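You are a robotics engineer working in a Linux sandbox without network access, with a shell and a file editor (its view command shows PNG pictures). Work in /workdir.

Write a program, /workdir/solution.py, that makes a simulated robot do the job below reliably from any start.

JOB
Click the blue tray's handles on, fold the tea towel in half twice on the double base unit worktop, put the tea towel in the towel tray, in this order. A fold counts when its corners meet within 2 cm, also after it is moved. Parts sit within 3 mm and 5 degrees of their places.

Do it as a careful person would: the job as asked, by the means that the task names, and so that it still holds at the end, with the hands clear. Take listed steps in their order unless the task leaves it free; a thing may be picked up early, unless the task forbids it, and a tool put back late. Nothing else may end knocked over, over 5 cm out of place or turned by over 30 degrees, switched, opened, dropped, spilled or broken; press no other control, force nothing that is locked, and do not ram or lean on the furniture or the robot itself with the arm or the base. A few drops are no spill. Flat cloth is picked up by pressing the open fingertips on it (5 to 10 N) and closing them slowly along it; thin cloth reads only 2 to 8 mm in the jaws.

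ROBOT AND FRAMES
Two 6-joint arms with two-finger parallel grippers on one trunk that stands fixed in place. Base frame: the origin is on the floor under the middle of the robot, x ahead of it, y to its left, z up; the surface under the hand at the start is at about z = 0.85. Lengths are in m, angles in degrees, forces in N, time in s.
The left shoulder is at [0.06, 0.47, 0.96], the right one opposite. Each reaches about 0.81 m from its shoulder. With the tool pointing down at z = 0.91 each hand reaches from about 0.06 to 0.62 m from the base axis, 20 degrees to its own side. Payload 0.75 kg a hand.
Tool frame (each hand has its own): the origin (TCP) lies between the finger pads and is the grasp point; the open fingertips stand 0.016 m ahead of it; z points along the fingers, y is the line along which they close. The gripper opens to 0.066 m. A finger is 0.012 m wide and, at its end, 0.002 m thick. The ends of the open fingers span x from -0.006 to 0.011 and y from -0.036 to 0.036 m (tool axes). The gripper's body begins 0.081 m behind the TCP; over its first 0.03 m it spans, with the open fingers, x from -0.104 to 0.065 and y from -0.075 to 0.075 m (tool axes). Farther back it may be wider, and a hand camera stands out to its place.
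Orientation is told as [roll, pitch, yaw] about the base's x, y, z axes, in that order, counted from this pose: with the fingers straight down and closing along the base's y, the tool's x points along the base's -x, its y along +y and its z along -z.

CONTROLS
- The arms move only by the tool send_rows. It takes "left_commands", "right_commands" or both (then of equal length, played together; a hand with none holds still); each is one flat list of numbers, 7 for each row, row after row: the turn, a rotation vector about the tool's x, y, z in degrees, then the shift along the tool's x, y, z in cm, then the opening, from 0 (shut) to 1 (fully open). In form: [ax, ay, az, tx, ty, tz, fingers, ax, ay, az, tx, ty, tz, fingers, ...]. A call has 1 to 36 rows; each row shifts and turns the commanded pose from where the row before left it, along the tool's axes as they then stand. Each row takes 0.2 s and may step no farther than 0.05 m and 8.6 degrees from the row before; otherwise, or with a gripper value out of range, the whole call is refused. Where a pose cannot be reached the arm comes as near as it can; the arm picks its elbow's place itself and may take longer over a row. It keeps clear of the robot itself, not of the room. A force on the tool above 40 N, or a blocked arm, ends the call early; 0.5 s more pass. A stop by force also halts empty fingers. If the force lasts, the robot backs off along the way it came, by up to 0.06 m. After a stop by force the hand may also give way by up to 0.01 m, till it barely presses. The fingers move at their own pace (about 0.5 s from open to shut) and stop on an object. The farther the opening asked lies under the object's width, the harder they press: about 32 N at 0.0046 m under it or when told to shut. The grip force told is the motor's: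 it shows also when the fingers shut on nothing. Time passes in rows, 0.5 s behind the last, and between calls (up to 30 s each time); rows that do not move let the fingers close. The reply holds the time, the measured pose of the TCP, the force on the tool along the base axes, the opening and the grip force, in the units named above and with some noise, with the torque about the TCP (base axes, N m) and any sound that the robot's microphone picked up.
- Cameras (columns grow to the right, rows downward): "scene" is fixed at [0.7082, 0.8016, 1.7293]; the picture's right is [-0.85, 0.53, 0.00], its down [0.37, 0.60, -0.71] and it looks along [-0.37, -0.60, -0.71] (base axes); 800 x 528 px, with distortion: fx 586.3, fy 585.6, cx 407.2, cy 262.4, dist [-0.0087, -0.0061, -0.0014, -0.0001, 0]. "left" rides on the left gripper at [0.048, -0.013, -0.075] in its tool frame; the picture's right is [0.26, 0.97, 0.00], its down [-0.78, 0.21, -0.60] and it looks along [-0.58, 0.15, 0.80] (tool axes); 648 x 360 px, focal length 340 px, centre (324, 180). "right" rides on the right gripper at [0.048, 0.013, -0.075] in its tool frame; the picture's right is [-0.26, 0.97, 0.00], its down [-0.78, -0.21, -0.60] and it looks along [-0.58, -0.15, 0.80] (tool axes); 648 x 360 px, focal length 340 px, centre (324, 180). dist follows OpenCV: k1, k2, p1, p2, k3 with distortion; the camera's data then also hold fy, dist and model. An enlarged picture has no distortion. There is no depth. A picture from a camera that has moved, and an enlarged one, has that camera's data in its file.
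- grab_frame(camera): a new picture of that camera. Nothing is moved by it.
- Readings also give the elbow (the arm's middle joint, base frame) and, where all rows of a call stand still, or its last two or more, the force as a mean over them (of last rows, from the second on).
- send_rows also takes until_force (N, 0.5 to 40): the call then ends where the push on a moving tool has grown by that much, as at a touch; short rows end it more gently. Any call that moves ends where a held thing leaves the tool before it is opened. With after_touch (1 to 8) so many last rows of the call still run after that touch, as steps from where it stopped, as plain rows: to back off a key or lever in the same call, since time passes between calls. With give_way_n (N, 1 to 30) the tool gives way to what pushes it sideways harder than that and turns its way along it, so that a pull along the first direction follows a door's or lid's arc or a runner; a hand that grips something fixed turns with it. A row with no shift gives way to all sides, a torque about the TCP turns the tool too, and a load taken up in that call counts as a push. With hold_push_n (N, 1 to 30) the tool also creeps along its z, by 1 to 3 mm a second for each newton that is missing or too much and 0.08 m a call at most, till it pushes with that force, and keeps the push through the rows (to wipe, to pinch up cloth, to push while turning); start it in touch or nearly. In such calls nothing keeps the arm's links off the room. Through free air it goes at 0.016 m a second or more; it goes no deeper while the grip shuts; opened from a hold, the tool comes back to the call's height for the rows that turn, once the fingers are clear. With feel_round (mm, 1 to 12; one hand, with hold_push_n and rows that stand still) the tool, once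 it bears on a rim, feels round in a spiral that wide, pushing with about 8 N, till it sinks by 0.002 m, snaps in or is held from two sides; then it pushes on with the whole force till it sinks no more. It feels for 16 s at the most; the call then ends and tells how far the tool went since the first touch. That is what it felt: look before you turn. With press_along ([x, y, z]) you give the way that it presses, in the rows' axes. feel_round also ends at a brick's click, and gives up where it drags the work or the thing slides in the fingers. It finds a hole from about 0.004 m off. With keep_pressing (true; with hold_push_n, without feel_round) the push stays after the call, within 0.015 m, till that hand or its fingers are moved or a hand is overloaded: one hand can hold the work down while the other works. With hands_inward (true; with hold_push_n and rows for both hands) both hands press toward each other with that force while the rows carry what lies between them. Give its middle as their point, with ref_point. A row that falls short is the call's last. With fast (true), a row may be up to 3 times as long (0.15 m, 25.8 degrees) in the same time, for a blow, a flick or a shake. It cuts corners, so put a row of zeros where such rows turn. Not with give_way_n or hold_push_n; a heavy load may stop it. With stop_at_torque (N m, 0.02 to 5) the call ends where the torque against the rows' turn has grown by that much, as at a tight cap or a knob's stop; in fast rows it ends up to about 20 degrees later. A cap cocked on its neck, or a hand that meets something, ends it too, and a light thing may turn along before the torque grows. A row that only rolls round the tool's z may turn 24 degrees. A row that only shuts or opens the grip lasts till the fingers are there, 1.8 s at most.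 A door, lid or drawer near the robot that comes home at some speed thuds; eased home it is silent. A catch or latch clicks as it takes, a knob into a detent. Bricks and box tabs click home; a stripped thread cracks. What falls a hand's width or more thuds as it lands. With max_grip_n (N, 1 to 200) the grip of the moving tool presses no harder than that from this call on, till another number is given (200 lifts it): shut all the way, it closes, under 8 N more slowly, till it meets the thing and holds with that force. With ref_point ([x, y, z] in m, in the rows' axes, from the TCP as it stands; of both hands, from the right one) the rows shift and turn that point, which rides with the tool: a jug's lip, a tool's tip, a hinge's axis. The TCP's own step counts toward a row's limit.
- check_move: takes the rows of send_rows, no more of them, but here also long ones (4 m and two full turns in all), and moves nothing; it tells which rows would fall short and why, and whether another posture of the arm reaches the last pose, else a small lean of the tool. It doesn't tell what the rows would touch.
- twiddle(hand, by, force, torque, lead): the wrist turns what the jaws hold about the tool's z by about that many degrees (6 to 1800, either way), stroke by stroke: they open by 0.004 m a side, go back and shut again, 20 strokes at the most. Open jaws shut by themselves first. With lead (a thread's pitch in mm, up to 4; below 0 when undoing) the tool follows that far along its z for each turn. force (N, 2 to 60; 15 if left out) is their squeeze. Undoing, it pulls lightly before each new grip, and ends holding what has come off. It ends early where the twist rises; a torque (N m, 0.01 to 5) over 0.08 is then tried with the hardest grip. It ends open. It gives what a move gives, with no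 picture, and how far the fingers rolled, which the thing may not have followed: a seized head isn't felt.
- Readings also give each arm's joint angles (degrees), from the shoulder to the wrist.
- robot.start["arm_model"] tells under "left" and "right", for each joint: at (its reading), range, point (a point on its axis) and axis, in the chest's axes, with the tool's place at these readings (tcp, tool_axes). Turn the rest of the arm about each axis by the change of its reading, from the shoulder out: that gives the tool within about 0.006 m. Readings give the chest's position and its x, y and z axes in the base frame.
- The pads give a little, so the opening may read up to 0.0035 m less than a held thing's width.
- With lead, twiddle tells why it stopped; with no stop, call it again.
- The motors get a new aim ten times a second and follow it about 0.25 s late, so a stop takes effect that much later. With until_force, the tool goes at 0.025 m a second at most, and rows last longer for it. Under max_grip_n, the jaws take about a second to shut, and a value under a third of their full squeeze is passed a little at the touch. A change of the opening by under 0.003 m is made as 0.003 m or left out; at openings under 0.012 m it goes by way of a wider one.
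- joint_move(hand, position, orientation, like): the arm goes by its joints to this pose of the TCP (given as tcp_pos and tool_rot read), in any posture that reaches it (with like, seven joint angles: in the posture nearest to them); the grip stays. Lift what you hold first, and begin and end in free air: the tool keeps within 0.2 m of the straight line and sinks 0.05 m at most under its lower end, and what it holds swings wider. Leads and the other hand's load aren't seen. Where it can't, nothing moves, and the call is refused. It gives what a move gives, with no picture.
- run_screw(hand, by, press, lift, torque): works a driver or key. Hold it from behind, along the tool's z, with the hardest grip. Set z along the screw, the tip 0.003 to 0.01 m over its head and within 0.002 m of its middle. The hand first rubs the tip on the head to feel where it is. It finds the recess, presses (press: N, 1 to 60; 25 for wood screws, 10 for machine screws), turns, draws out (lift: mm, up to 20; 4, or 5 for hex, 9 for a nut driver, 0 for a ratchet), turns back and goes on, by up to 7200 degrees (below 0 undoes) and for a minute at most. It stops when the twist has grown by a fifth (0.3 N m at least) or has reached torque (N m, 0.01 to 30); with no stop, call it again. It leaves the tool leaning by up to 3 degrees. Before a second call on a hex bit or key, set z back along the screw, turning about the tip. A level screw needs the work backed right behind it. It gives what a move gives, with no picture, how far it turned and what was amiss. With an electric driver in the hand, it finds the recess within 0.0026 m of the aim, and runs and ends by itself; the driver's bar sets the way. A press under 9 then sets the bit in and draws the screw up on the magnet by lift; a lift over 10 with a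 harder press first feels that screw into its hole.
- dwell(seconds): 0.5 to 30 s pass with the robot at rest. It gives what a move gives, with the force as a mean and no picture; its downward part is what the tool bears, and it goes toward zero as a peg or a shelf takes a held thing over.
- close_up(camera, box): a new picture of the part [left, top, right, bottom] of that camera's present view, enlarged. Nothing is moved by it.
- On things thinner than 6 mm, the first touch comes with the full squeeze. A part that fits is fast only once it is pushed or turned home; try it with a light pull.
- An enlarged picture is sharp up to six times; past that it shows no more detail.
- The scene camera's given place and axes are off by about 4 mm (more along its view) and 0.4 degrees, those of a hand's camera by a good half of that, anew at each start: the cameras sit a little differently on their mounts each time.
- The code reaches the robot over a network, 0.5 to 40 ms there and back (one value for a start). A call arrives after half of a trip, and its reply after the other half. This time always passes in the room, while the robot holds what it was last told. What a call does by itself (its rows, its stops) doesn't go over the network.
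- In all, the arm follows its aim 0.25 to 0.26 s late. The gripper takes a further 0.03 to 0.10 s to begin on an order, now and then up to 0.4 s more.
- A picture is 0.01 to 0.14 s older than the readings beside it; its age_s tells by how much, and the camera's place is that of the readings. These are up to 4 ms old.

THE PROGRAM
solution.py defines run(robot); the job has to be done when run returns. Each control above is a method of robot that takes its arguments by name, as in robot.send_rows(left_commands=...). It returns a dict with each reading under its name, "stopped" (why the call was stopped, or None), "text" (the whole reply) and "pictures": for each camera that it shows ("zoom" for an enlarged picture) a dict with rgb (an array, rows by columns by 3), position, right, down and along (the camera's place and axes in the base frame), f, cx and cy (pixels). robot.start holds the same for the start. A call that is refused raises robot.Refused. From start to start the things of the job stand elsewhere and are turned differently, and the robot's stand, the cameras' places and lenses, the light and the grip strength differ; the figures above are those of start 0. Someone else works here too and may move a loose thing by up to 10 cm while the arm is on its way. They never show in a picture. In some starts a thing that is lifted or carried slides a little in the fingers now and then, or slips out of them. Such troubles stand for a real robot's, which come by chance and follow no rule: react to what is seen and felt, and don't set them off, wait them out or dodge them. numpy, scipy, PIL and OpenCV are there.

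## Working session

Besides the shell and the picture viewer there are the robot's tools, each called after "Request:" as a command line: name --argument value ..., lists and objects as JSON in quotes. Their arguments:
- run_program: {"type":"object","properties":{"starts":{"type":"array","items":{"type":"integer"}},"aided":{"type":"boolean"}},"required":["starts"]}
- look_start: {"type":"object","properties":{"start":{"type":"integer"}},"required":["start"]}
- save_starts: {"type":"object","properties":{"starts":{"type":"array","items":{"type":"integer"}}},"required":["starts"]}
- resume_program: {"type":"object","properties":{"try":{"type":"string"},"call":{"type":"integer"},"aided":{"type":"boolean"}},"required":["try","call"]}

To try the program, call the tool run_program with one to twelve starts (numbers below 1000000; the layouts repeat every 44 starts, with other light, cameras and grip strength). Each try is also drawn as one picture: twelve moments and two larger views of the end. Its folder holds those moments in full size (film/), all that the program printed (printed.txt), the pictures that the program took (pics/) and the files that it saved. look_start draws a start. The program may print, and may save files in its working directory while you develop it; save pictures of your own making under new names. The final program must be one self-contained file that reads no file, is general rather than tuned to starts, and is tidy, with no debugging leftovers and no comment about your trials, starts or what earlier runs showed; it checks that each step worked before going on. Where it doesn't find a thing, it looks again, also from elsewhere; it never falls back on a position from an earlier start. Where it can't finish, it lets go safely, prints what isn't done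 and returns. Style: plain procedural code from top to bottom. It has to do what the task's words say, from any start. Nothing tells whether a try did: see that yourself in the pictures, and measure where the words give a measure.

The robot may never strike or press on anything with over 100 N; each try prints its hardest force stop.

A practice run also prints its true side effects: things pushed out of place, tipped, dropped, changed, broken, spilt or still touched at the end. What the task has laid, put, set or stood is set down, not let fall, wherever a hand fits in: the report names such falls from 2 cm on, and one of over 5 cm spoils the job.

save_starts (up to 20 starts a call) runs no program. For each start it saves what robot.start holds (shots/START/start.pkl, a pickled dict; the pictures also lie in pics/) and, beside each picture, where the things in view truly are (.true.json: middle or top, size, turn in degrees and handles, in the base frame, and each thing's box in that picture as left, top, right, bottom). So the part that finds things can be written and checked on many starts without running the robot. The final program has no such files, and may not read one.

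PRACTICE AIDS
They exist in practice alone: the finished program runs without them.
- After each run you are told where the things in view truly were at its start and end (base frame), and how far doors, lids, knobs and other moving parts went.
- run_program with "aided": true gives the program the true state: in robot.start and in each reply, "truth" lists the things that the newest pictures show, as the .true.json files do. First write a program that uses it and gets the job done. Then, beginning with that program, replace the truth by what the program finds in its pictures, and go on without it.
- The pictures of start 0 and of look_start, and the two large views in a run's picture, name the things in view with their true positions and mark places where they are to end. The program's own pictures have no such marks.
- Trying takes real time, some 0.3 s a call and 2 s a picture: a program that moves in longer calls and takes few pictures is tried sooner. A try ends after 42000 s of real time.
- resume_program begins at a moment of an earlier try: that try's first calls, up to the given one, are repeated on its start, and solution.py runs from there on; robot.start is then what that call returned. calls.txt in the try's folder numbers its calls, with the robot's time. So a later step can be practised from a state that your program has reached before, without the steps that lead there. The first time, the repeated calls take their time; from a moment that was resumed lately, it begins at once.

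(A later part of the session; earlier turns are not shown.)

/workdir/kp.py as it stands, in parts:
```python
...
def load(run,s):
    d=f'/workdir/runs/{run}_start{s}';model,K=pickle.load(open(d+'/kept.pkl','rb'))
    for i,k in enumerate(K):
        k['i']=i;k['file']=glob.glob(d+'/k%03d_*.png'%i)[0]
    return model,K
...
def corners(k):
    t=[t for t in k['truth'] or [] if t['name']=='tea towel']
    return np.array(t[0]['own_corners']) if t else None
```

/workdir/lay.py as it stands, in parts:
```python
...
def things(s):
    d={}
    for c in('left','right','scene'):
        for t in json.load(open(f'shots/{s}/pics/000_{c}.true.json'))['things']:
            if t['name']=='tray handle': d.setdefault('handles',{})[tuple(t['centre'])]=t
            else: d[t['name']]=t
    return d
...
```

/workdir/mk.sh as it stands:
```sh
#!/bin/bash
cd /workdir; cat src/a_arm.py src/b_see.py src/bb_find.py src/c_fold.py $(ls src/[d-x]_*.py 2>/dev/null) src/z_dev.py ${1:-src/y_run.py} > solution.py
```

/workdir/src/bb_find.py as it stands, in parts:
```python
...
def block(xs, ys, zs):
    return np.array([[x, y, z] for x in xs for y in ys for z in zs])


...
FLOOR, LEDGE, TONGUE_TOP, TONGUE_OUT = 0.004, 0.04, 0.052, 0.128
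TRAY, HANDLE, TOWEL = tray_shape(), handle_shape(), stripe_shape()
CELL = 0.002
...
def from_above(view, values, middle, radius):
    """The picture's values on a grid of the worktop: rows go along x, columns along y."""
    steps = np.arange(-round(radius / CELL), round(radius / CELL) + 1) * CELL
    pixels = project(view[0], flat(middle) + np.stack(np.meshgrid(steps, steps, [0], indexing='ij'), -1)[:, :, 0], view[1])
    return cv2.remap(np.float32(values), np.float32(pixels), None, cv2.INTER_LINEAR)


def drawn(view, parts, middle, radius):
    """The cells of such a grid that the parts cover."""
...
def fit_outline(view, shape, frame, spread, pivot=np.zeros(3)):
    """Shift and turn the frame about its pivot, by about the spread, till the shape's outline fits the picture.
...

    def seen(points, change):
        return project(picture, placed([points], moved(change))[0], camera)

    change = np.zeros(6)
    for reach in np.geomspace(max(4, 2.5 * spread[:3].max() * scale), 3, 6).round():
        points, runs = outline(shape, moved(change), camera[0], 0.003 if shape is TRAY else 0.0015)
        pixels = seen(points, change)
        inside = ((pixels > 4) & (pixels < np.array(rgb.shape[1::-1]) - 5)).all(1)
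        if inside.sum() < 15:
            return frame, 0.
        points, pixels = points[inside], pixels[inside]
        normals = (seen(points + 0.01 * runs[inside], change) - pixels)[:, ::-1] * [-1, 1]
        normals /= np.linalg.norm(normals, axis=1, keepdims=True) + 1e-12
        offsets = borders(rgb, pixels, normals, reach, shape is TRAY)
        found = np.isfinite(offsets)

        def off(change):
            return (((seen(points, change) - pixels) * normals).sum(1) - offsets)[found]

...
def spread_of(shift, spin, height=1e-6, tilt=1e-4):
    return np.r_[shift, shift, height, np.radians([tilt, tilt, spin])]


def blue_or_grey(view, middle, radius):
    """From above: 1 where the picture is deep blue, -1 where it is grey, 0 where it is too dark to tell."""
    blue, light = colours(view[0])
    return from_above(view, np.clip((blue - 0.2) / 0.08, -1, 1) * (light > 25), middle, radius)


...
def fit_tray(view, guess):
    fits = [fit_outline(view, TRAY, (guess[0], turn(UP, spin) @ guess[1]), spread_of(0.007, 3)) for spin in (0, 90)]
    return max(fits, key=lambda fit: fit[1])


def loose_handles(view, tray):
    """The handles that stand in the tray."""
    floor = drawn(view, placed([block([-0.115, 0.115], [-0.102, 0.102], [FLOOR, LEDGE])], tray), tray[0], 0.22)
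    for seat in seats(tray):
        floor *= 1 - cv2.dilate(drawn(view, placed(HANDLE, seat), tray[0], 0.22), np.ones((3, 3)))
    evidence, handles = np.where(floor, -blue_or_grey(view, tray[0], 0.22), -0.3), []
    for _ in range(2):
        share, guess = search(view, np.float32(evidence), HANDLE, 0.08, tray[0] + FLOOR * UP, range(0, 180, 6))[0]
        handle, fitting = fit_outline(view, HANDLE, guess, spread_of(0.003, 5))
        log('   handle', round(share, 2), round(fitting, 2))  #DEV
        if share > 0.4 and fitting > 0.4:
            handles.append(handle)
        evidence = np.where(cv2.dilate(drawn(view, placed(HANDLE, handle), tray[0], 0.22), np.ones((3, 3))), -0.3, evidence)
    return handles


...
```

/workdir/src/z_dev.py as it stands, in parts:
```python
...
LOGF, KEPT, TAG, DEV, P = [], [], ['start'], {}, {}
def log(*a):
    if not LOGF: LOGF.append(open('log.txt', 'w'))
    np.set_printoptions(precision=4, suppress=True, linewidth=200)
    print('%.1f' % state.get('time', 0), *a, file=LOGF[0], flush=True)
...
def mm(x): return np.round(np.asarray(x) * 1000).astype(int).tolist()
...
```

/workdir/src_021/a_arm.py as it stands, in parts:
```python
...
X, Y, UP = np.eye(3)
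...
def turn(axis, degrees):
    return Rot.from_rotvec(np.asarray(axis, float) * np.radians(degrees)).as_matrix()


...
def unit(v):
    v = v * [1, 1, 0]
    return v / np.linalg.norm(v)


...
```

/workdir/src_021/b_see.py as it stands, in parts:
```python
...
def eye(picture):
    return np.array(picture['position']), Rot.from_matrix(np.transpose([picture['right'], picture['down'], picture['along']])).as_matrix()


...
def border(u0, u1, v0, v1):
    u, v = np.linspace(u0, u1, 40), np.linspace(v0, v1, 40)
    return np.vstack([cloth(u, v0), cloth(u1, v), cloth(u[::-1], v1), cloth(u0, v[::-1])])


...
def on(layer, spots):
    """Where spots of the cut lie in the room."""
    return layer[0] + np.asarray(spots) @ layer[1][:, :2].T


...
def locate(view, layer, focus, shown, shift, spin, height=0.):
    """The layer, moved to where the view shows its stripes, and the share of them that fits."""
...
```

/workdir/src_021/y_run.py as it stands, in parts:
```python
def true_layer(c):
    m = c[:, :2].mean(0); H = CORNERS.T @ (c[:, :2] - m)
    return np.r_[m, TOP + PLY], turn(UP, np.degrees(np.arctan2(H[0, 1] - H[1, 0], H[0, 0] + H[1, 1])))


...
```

View /workdir/v/m.jpg

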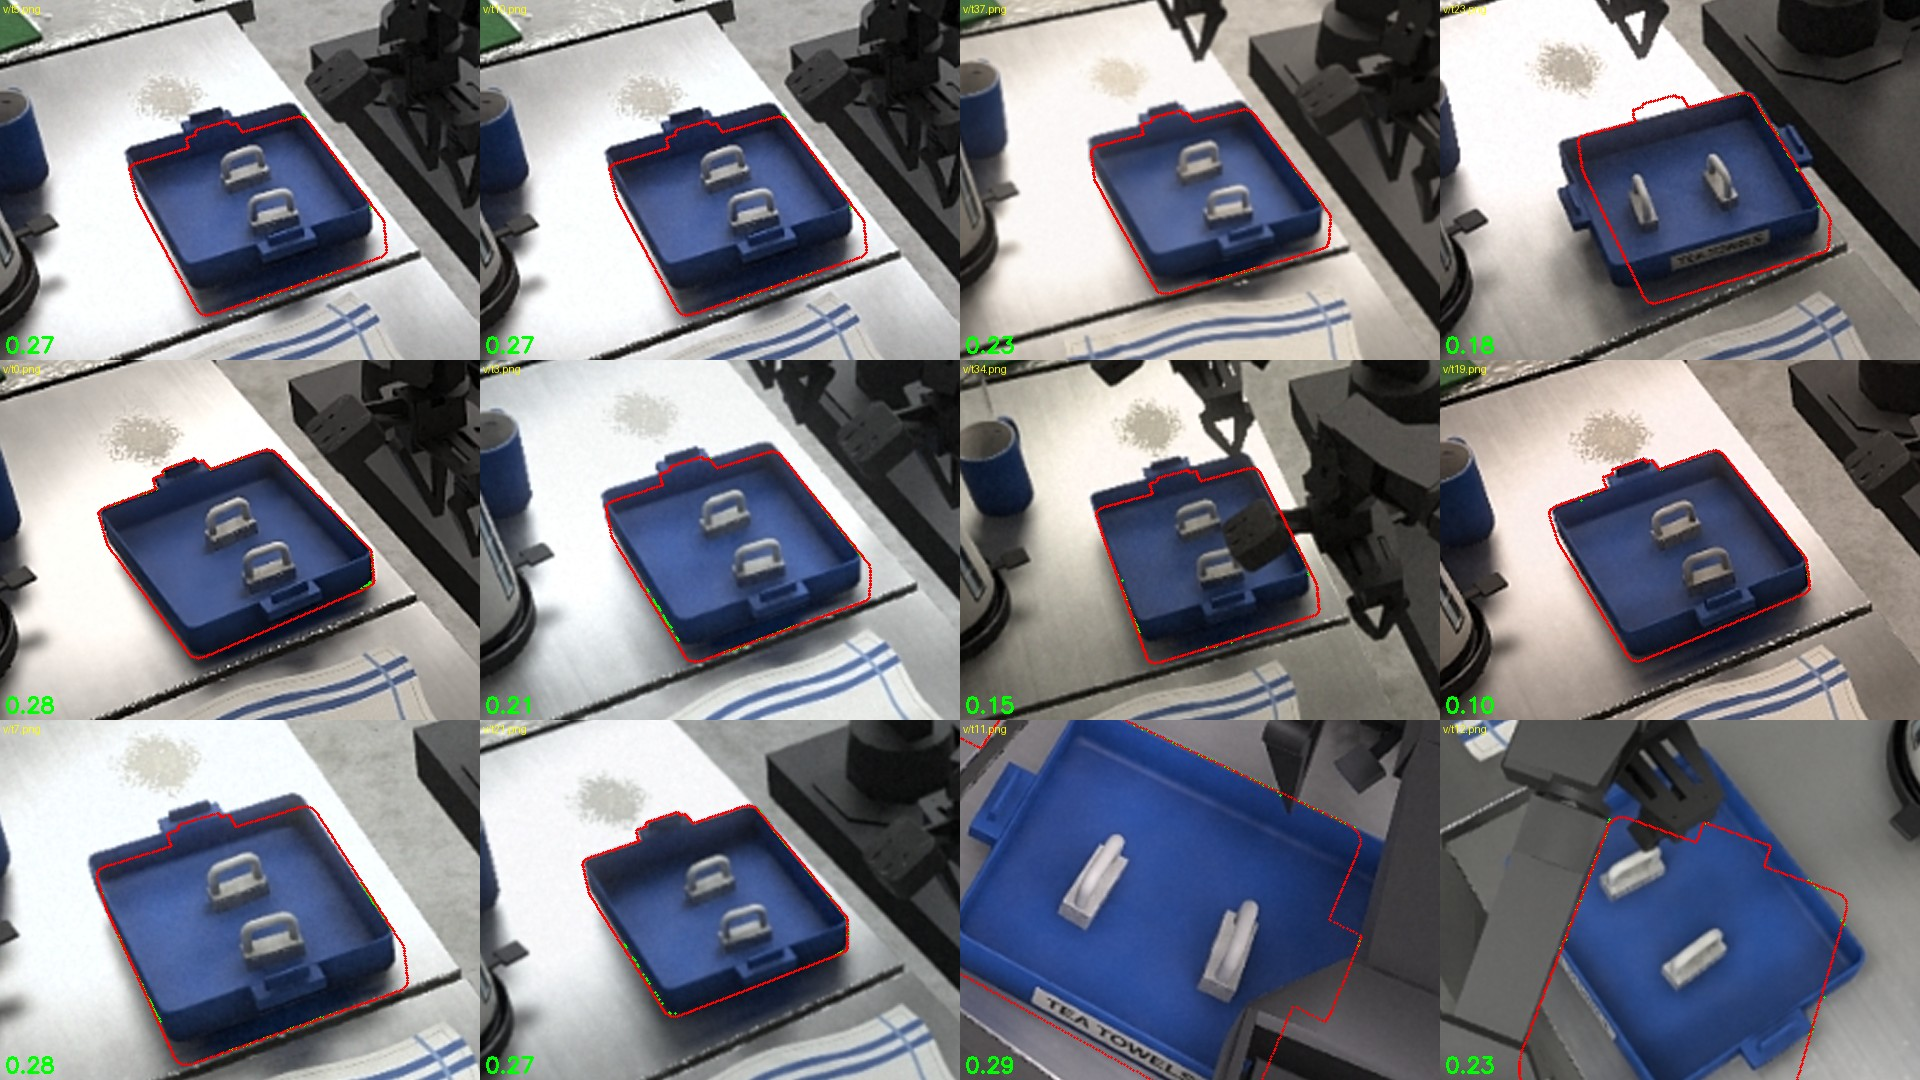

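```bash
cd /workdir; python3 - <<'E'
s=open('src/bb_find.py').read()
s=s.replace("""        inside = ((pixels > 4) & (pixels < np.array(rgb.shape[1::-1]) - 5)).all(1)
""","""        inside = ((pixels > 4) & (pixels < np.array(rgb.shape[1::-1]) - 5)).all(1)
        if shape is TRAY:
            inside &= points[:, 2] > 0.025  # lower down, the steel mirrors the blue
""")
s=s.replace("""    fits = [fit_outline(view, TRAY, (guess[0], turn(UP, spin) @ guess[1]), spread_of(0.007, 3)) for spin in (0, 90)]
""","""    away = unit(guess[0] - view[1][0])
    fits = [fit_outline(view, TRAY, (guess[0] + shift * away, turn(UP, spin) @ guess[1]), spread_of(0.006, 3)) for spin in (0, 90) for shift in (0, 0.015, 0.03)]
""")
s=s.replace("[FLOOR, LEDGE])], tray)","[LEDGE])], tray)").replace("block([-0.115, 0.115], [-0.102, 0.102]","block([-0.112, 0.112], [-0.099, 0.099]")
s=s.replace("np.clip((blue - 0.2) / 0.08, -1, 1)","np.clip((blue - 0.24) / 0.08, -1, 1)")
open('src/bb_find.py','w').write(s)
E
./mk.sh; python3 t_find.py | cut -d'|' -f2- | sed 's/   handle//g' | head -44 | awk '{printf "%d%s\n", NR-1, $0}' | cut -c1-110
cat > t_e2.py <<'E'
import sys,pickle,numpy as np,cv2,lay,solution as S,mont
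rows=[]
for s in map(int,sys.argv[1:]):
    st=pickle.load(open(f'shots/{s}/start.pkl','rb'));p=st['pictures']['scene'];T=lay.things(s)
    K=np.array([[p['f'],0,p['cx']],[0,p.get('fy',p['f']),p['cy']],[0,0,1]]);K2=K.copy();K2[1,1]=p['f']
    p=dict(p,rgb=cv2.undistort(p['rgb'],K,np.array(p['dist']),None,K2));view=p,S.eye(p)
    true=S.true_layer(np.array(T['tea towel']['own_corners']));t2,sh=S.locate(view,true,np.zeros(2),S.everywhere,0.008,2);e=T['double base unit worktop']['top'][0]-0.35+(t2[0]-true[0])[0]
    S.CELL=0.001;top=S.from_above(view,p['rgb'],np.array([e,true[0][1],0]),0.24)[180:300][::-1,::-1,::-1]
    top=np.uint8((top/255)**0.6*255).copy();top[59,:25]=(0,0,255);top[59,-25:]=(0,0,255);cv2.putText(top,str(s),(30,15),0,.5,(0,255,255));rows.append(top)
cv2.imwrite('v/m.jpg',np.vstack([np.hstack(rows[i:i+4]) for i in range(0,len(rows),4)]))
E
python3 t_e2.py 0 1 4 6 7 8 9 11 12 14 15 16 17 20 22 24 26 27 29 31 33 35 39 40
```

```text
0 tray [5, 14] -1 [7, 2] -0.3 0.44 | 0.89 0.56 0.32 0.54 [-2, -2] -1 1.9s
1 tray [0, -1] -4 [0, -7] -0.1 0.42 | 0.89 0.65 0.82 0.18 [0, -2] 1 2.0s
2 tray [3, 11] -2 [5, 4] -0.4 0.46 | 0.97 0.68 0.61 0.54 [-2, -3] -1 [-3, -4] 0 1.9s
3 tray [-12, 14] -5 [-11, -3] -1.0 0.42 | 0.93 0.71 0.5 0.54 [-2, -2] -2 [-1, -2] 2 1.9s
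4 tray [3, 1] -1 [2, 2] -0.1 0.68 | 0.95 1.0 0.94 0.22 [0, -1] 0 1.6s
5 tray [-1, 40] -5 [1, 19] -0.3 0.5 | 0.91 0.64 0.43 0.0 [-3, -4] 3 1.5s
6 tray [-4, 4] -1 [-2, 3] -0.3 0.92 | 0.97 0.99 0.85 0.8 [-1, 1] -1 [-1, -1] 0 1.8s
7 tray [8, 26] -2 [4, 9] -0.4 0.28 | 0.92 0.79 0.65 0.0 [-1, -3] -1 1.8s
8 tray [0, 2] -1 [0, 0] -0.3 0.69 | 1.0 0.13 0.9 1.0 [1, 0] 0 1.8s
9 tray [-12, 11] -2 [-9, 1] -0.6 0.89 | 0.9 0.66 0.46 0.59 [-1, -3] -1 [-1, -3] 2 1.9s
10 tray [-379, -88] -17 [-379, -88] -17.0 0.0 | 1.0 0.0 0.73 0.0 1.7s
11 tray [-3, 8] 3 [-11, 5] 0.3 0.61 | 0.95 0.15 0.87 0.98 [1, 0] 0 1.9s
12 tray [-2, -12] -1 [-7, -12] 0.7 0.55 | 1.0 0.18 0.97 0.21 1.8s
13 tray [-6, -5] 0 [-7, -8] -0.7 0.83 | 0.95 0.71 0.56 0.64 [-1, 0] -2 [0, 1] 1 1.7s
14 tray [4, 8] -1 [6, 6] -0.4 0.8 | 0.92 0.96 0.8 0.95 [-3, 0] 0 [-3, 0] -1 2.0s
15 tray [10, -8] 0 [9, -6] -0.1 0.87 | 0.93 0.99 0.85 0.96 [-1, 1] 0 [0, -1] 0 1.9s
16 tray [-3, 1] 2 [-2, 4] 0.1 0.93 | 0.96 0.72 0.81 0.73 [-1, 0] 0 [-2, 0] 0 2.0s
17 tray [-1, -13] -1 [2, -12] 0.3 0.92 | 0.96 0.72 0.91 1.0 [-3, 0] 0 [-3, 1] 0 1.9s
18 tray [-2, 1] 1 [0, 2] 0.3 0.86 | 0.95 0.68 0.9 0.75 [-2, 1] -1 [-2, -1] 0 1.8s
19 tray [7, 17] -3 [5, 8] -0.6 0.23 | 0.91 0.4 0.51 0.0 2.0s
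20 tray [-4, 1] -1 [-1, 0] -0.8 0.97 | 0.96 0.91 0.9 0.88 [-1, 0] -2 [-3, 0] -2 1.9s
21 tray [6, 19] -3 [7, -1] -0.3 0.46 | 0.94 0.6 0.5 0.59 [-2, -4] 0 [-2, -4] 1 1.8s
22 tray [-6, 8] 2 [-4, 12] 0.3 0.89 | 0.97 0.68 0.91 0.74 [-2, 0] 0 [-2, -2] 1 1.9s
23 tray [-13, 10] -4 [-17, -1] -89.5 0.25 | 0.76 0.0 0.7 0.0 1.9s
24 tray [-4, -5] 1 [-2, -7] 0.4 0.49 | 1.0 0.0 0.95 0.87 [-2, 0] 0 1.9s
25 tray [-1, 0] -1 [1, 0] 0.3 0.84 | 0.92 0.91 0.83 0.76 [-2, -1] 0 [-1, 0] 1 1.9s
26 tray [-4, 5] 0 [-4, 6] -0.8 0.68 | 0.95 0.97 0.85 0.96 [0, 0] -1 [0, 0] 0 2.0s
27 tray [5, -3] 0 [2, 1] 0.3 0.63 | 0.93 0.03 0.88 0.88 [2, 1] 0 1.9s
28 tray [-16, -2] 2 [-12, -1] 0.1 0.68 | 0.95 0.73 0.9 0.81 [-2, 0] 0 [0, -1] 0 1.9s
29 tray [4, -9] 0 [2, -6] -0.4 0.53 | 0.9 0.99 0.89 0.97 [2, 1] -1 [2, 1] 0 2.0s
30 tray [0, 8] 0 [2, 0] -0.4 0.97 | 0.88 0.79 0.37 0.59 [-3, -3] 0 2.0s
31 tray [-7, -8] -2 [-7, -5] -0.2 0.99 | 0.92 0.97 0.84 0.98 [1, -1] -1 [2, 0] 0 1.9s
32 tray [4, -10] 1 [2, -4] 0.4 0.87 | 0.97 0.7 0.89 0.73 [-2, 1] 0 [-1, 1] 1 1.8s
33 tray [1, 0] 1 [2, 0] 0.2 0.84 | 0.97 0.84 0.95 0.56 [-3, 1] 0 [-3, 1] 0 1.9s
34 tray [2, 20] -4 [4, 11] -0.0 0.29 | 0.99 0.0 0.96 0.49 [-1, -12] -1 1.9s
35 tray [-4, -3] 0 [-3, -4] 0.1 0.94 | 0.87 0.95 0.88 1.0 [-1, 3] 0 [-2, 3] 1 1.9s
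36 tray [-3, 1] 0 [1, 1] 0.6 0.87 | 0.96 0.7 0.86 0.71 [-2, 0] 1 [-2, 0] 0 1.9s
37 tray [-6, 20] -7 [1, 7] -0.2 0.4 | 0.94 0.46 0.49 0.35 [-4, -6] 0 1.9s
38 tray [-1, 9] -1 [2, 11] -0.5 0.85 | 0.93 0.73 0.84 0.75 [-1, -1] 0 [-1, -2] -1 2.0s
39 tray [6, -3] 1 [9, -6] -0.5 0.79 | 0.94 0.99 0.79 0.94 [-2, 2] 0 [-3, 2] 0 1.9s
40 tray [11, 5] 1 [13, 2] 0.7 0.78 | 0.93 0.89 0.93 0.93 [-4, 2] -2 [-3, 1] -2 1.9s
41 tray [3, 1] -2 [8, 3] 0.4 0.89 | 0.94 0.73 0.8 0.99 [-3, 1] -1 [-3, 0] -1 1.9s
42 tray [4, -10] 0 [7, -6] 0.9 0.88 | 0.95 0.66 0.87 0.7 [-2, 2] 1 [-3, 3] 1 1.8s
43 tray [-2, 19] -4 [-1, 18] -0.7 0.71 | 0.9 0.64 0.62 0.66 [-3, -2] -2 [-1, -3] 1 1.9s
```

View /workdir/v/m.jpg

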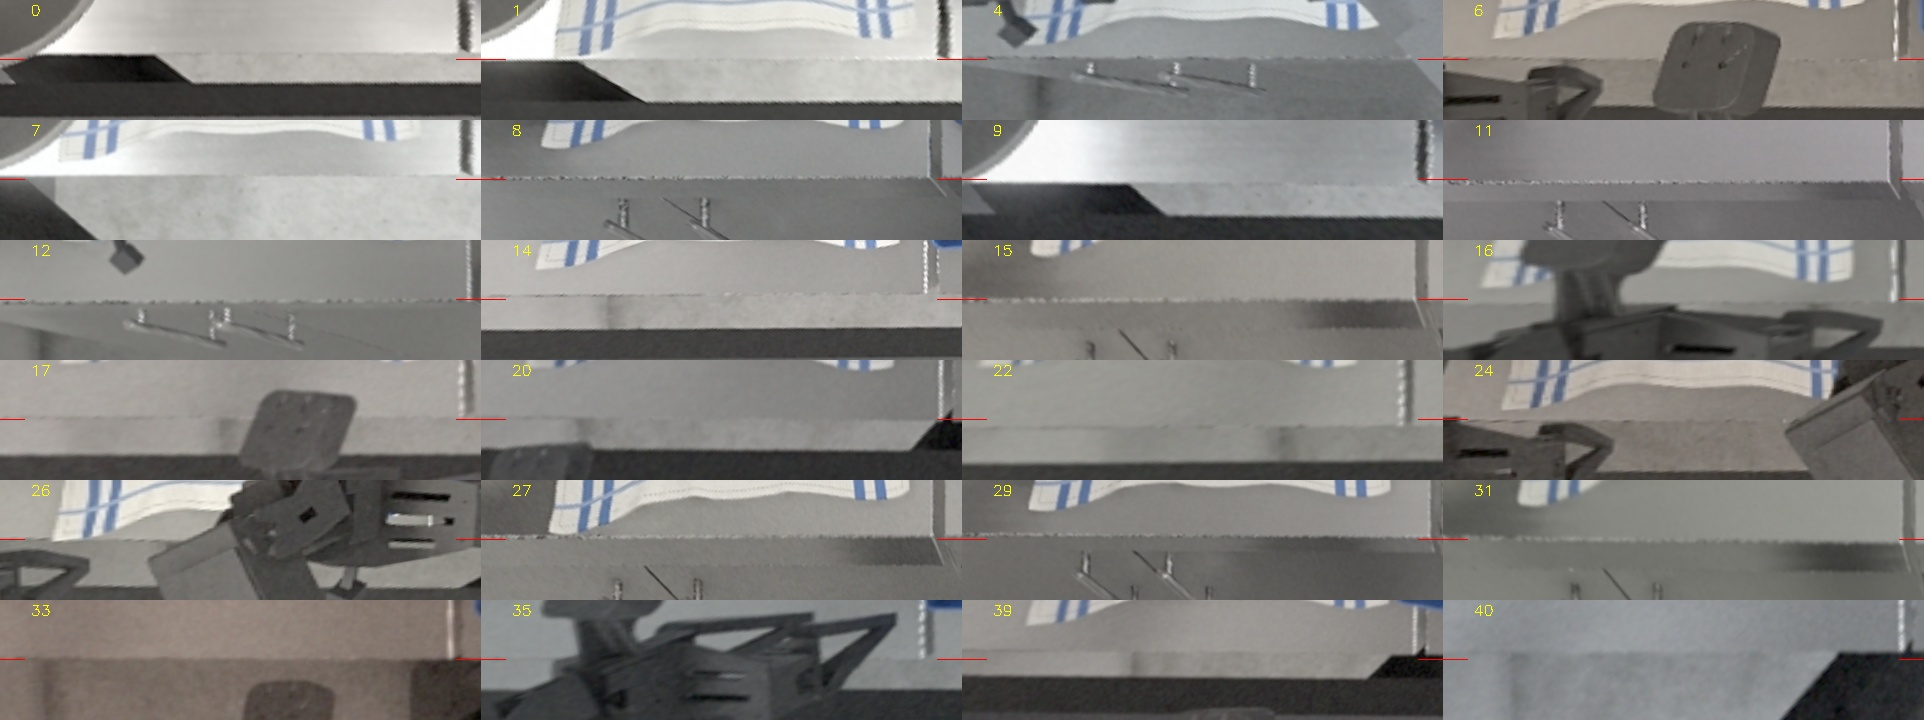

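```bash
cd /workdir; cat >> src/bb_find.py <<'E'


def near_edge(view, towel):
    """The x of the worktop's near edge: the first straight line that crosses the bare top between the towel and the robot."""
    middle, radius = towel[0] - 0.22 * X, 0.16
    light = np.log(from_above(view, cv2.GaussianBlur(np.float32(view[0]['rgb']).mean(2), (0, 0), 0.7), middle, radius) + 10)
    covered = cv2.dilate(drawn(view, [on(towel, border(0, 1, 0, 1))], middle, radius), np.ones((5, 5)))
    change = np.abs(light[2:] - 2 * light[1:-1] + light[:-2]) + np.abs(light[2:] - light[:-2]) / 2
    lines = np.percentile(cv2.blur(change, (7, 1)) * (1 - covered[1:-1]), 35, axis=1)[::-1]
    first = np.argmax(lines > EDGE_LEVEL)
    rows = np.arange(max(first - 1, 0), min(first + 4, len(lines)))
    DEV['lines'] = lines  #DEV
    return middle[0] + radius - CELL * (1 + np.average(rows, weights=lines[rows] ** 2))


EDGE_LEVEL = 0.03
E
./mk.sh; cat > t_e3.py <<'E'
import sys,pickle,numpy as np,cv2,lay,kp,solution as S
S.dev_draw=lambda *a:None
for s in [0,51,102,135,205,239,290,341]:
    model,K=kp.load('021',s);k=K[0];view=kp.pic(k),k['camera'];true=S.true_layer(kp.corners(k));t2,sh=S.locate(view,true,np.zeros(2),S.everywhere,0.008,2)
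    e=lay.things(s%44)['double base unit worktop']['top'][0]-0.35+(t2[0]-true[0])[0];f=S.near_edge(view,t2);i=int(round((t2[0][0]-0.06-e)/0.002))-1
    print(s,S.mm(f-e),S.mm(t2[0]-true[0]),'before',S.mm(S.DEV['lines'][:i-4].max()),S.mm(S.DEV['lines'][i-6:i+8]))
for s in range(44):
    st=pickle.load(open(f'shots/{s}/start.pkl','rb'));p=st['pictures']['scene'];T=lay.things(s)
    K=np.array([[p['f'],0,p['cx']],[0,p.get('fy',p['f']),p['cy']],[0,0,1]]);K2=K.copy();K2[1,1]=p['f']
    p=dict(p,rgb=cv2.undistort(p['rgb'],K,np.array(p['dist']),None,K2));view=p,S.eye(p)
    true=S.true_layer(np.array(T['tea towel']['own_corners']));t2,sh=S.locate(view,true,np.zeros(2),S.everywhere,0.008,2);e=T['double base unit worktop']['top'][0]-0.35+(t2[0]-true[0])[0]
    f=S.near_edge(view,t2);i=int(round((t2[0][0]-0.06-e)/0.002))-1
    print(s,p.get('model'),np.round(p['position'],1),S.mm(f-e),'before',S.mm(S.DEV['lines'][:i-5].max()),'at',S.mm(S.DEV['lines'][i-4:i+5].max()),end=' | ' if s%2==0 else '\n')
E
python3 t_e3.py
```

```text
0 4 [2, 1, 0] before 15 [9, 10, 31, 67, 102, 78, 24, 26, 23, 24, 25, 22, 25, 25]
51 4 [11, 3, 0] before 15 [12, 14, 20, 254, 224, 148, 26, 24, 28, 28, 27, 27, 28, 25]
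102 4 [-1, -15, 0] before 26 [22, 23, 29, 79, 164, 155, 25, 20, 22, 21, 20, 21, 22, 21]
135 1 [-5, -11, 0] before 11 [11, 10, 10, 16, 71, 397, 401, 40, 16, 15, 15, 64, 57, 20]
205 3 [-2, 12, 0] before 21 [14, 17, 19, 65, 173, 152, 38, 26, 27, 26, 26, 24, 29, 30]
239 6 [5, 10, 0] before 18 [10, 12, 82, 121, 71, 32, 25, 25, 25, 23, 22, 24, 23, 24]
290 0 [1, 8, 0] before 0 [0, 0, 0, 0, 0, 69, 34, 22, 23, 25, 26, 27, 28, 27]
341 0 [-5, -3, 0] before 22 [11, 14, 13, 15, 18, 98, 190, 189, 40, 30, 31, 29, 23, 25]
0 radial [0.7 0.8 1.7] 7 before 10 at 50 | 1 radial [0.6 0.8 1.8] -2 before 0 at 38
2 radial [0.8 0.7 1.9] 4 before 4 at 123 | 3 radial [0.8 0.7 1.8] -29 before 6 at 24
4 radial [ 0.1 -0.7  2.1] 2 before 5 at 153 | 5 radial [0.7 0.8 1.7] 1 before 8 at 43
6 radial [ 0.5 -0.6  1.8] 0 before 6 at 46 | 7 radial [0.7 0.7 1.8] 4 before 9 at 98
8 radial [-0.2 -0.5  1.6] 1 before 9 at 217 | 9 radial [0.7 0.7 1.8] -4 before 10 at 59
10 radial [0.7 0.7 1.8] 4 before 8 at 51 | 11 radial [-0.1 -0.4  1.7] -3 before 7 at 197
12 radial [ 0.  -0.6  2.1] -2 before 4 at 129 | 13 radial [0.5 0.6 1.9] -5 before 9 at 101
14 radial [ 0.7 -0.6  1.8] 5 before 7 at 57 | 15 radial [-0.3 -0.4  1.6] -1 before 7 at 139
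16 radial [ 0.6 -1.1  1.8] -3 before 4 at 71 | 17 radial [ 0.7 -0.9  2. ] 3 before 10 at 36
18 radial [ 0.7 -1.   1.9] 16 before 43 at 64 | 19 radial [0.7 0.8 1.8] 3 before 12 at 85
20 radial [ 0.7 -0.6  1.8] -30 before 7 at 27 | 21 radial [0.8 0.6 1.8] 6 before 12 at 60
22 radial [ 0.7 -1.1  1.9] -6 before 8 at 43 | 23 radial [0.8 0.7 1.8] -3 before 9 at 67
24 radial [ 0.5 -0.6  1.8] -1 before 0 at 69 | 25 radial [ 0.6 -0.7  1.6] 1 before 8 at 80
26 radial [ 0.5 -0.7  1.7] -2 before 0 at 61 | 27 radial [-0.3 -0.4  1.5] 1 before 0 at 159
28 radial [ 0.8 -0.7  1.6] -10 before 5 at 44 | 29 radial [-0.1 -0.3  1.8] 3 before 8 at 221
30 radial [0.7 0.8 1.8] 1 before 0 at 44 | 31 radial [-0.3 -0.3  1.5] -1 before 4 at 128
32 radial [ 0.7 -0.9  1.6] 3 before 9 at 66 | 33 radial [ 0.6 -0.8  2.2] 1 before 12 at 115
34 radial [0.5 0.7 1.8] 5 before 11 at 43 | 35 radial [ 0.7 -1.   1.8] 42 before 188 at 80
36 radial [ 0.5 -0.8  1.6] 1 before 4 at 82 | 37 radial [0.8 0.8 1.7] -23 before 7 at 25
38 radial [ 0.4 -0.8  1.6] 2 before 3 at 147 | 39 radial [ 0.8 -0.7  1.7] 7 before 11 at 39
40 radial [ 0.8 -0.6  1.9] 7 before 13 at 36 | 41 radial [ 0.7 -0.8  1.6] 5 before 5 at 76
42 radial [ 0.6 -1.1  1.9] 7 before 16 at 93 | 43 radial [0.8 0.6 1.8] 2 before 3 at 128
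```

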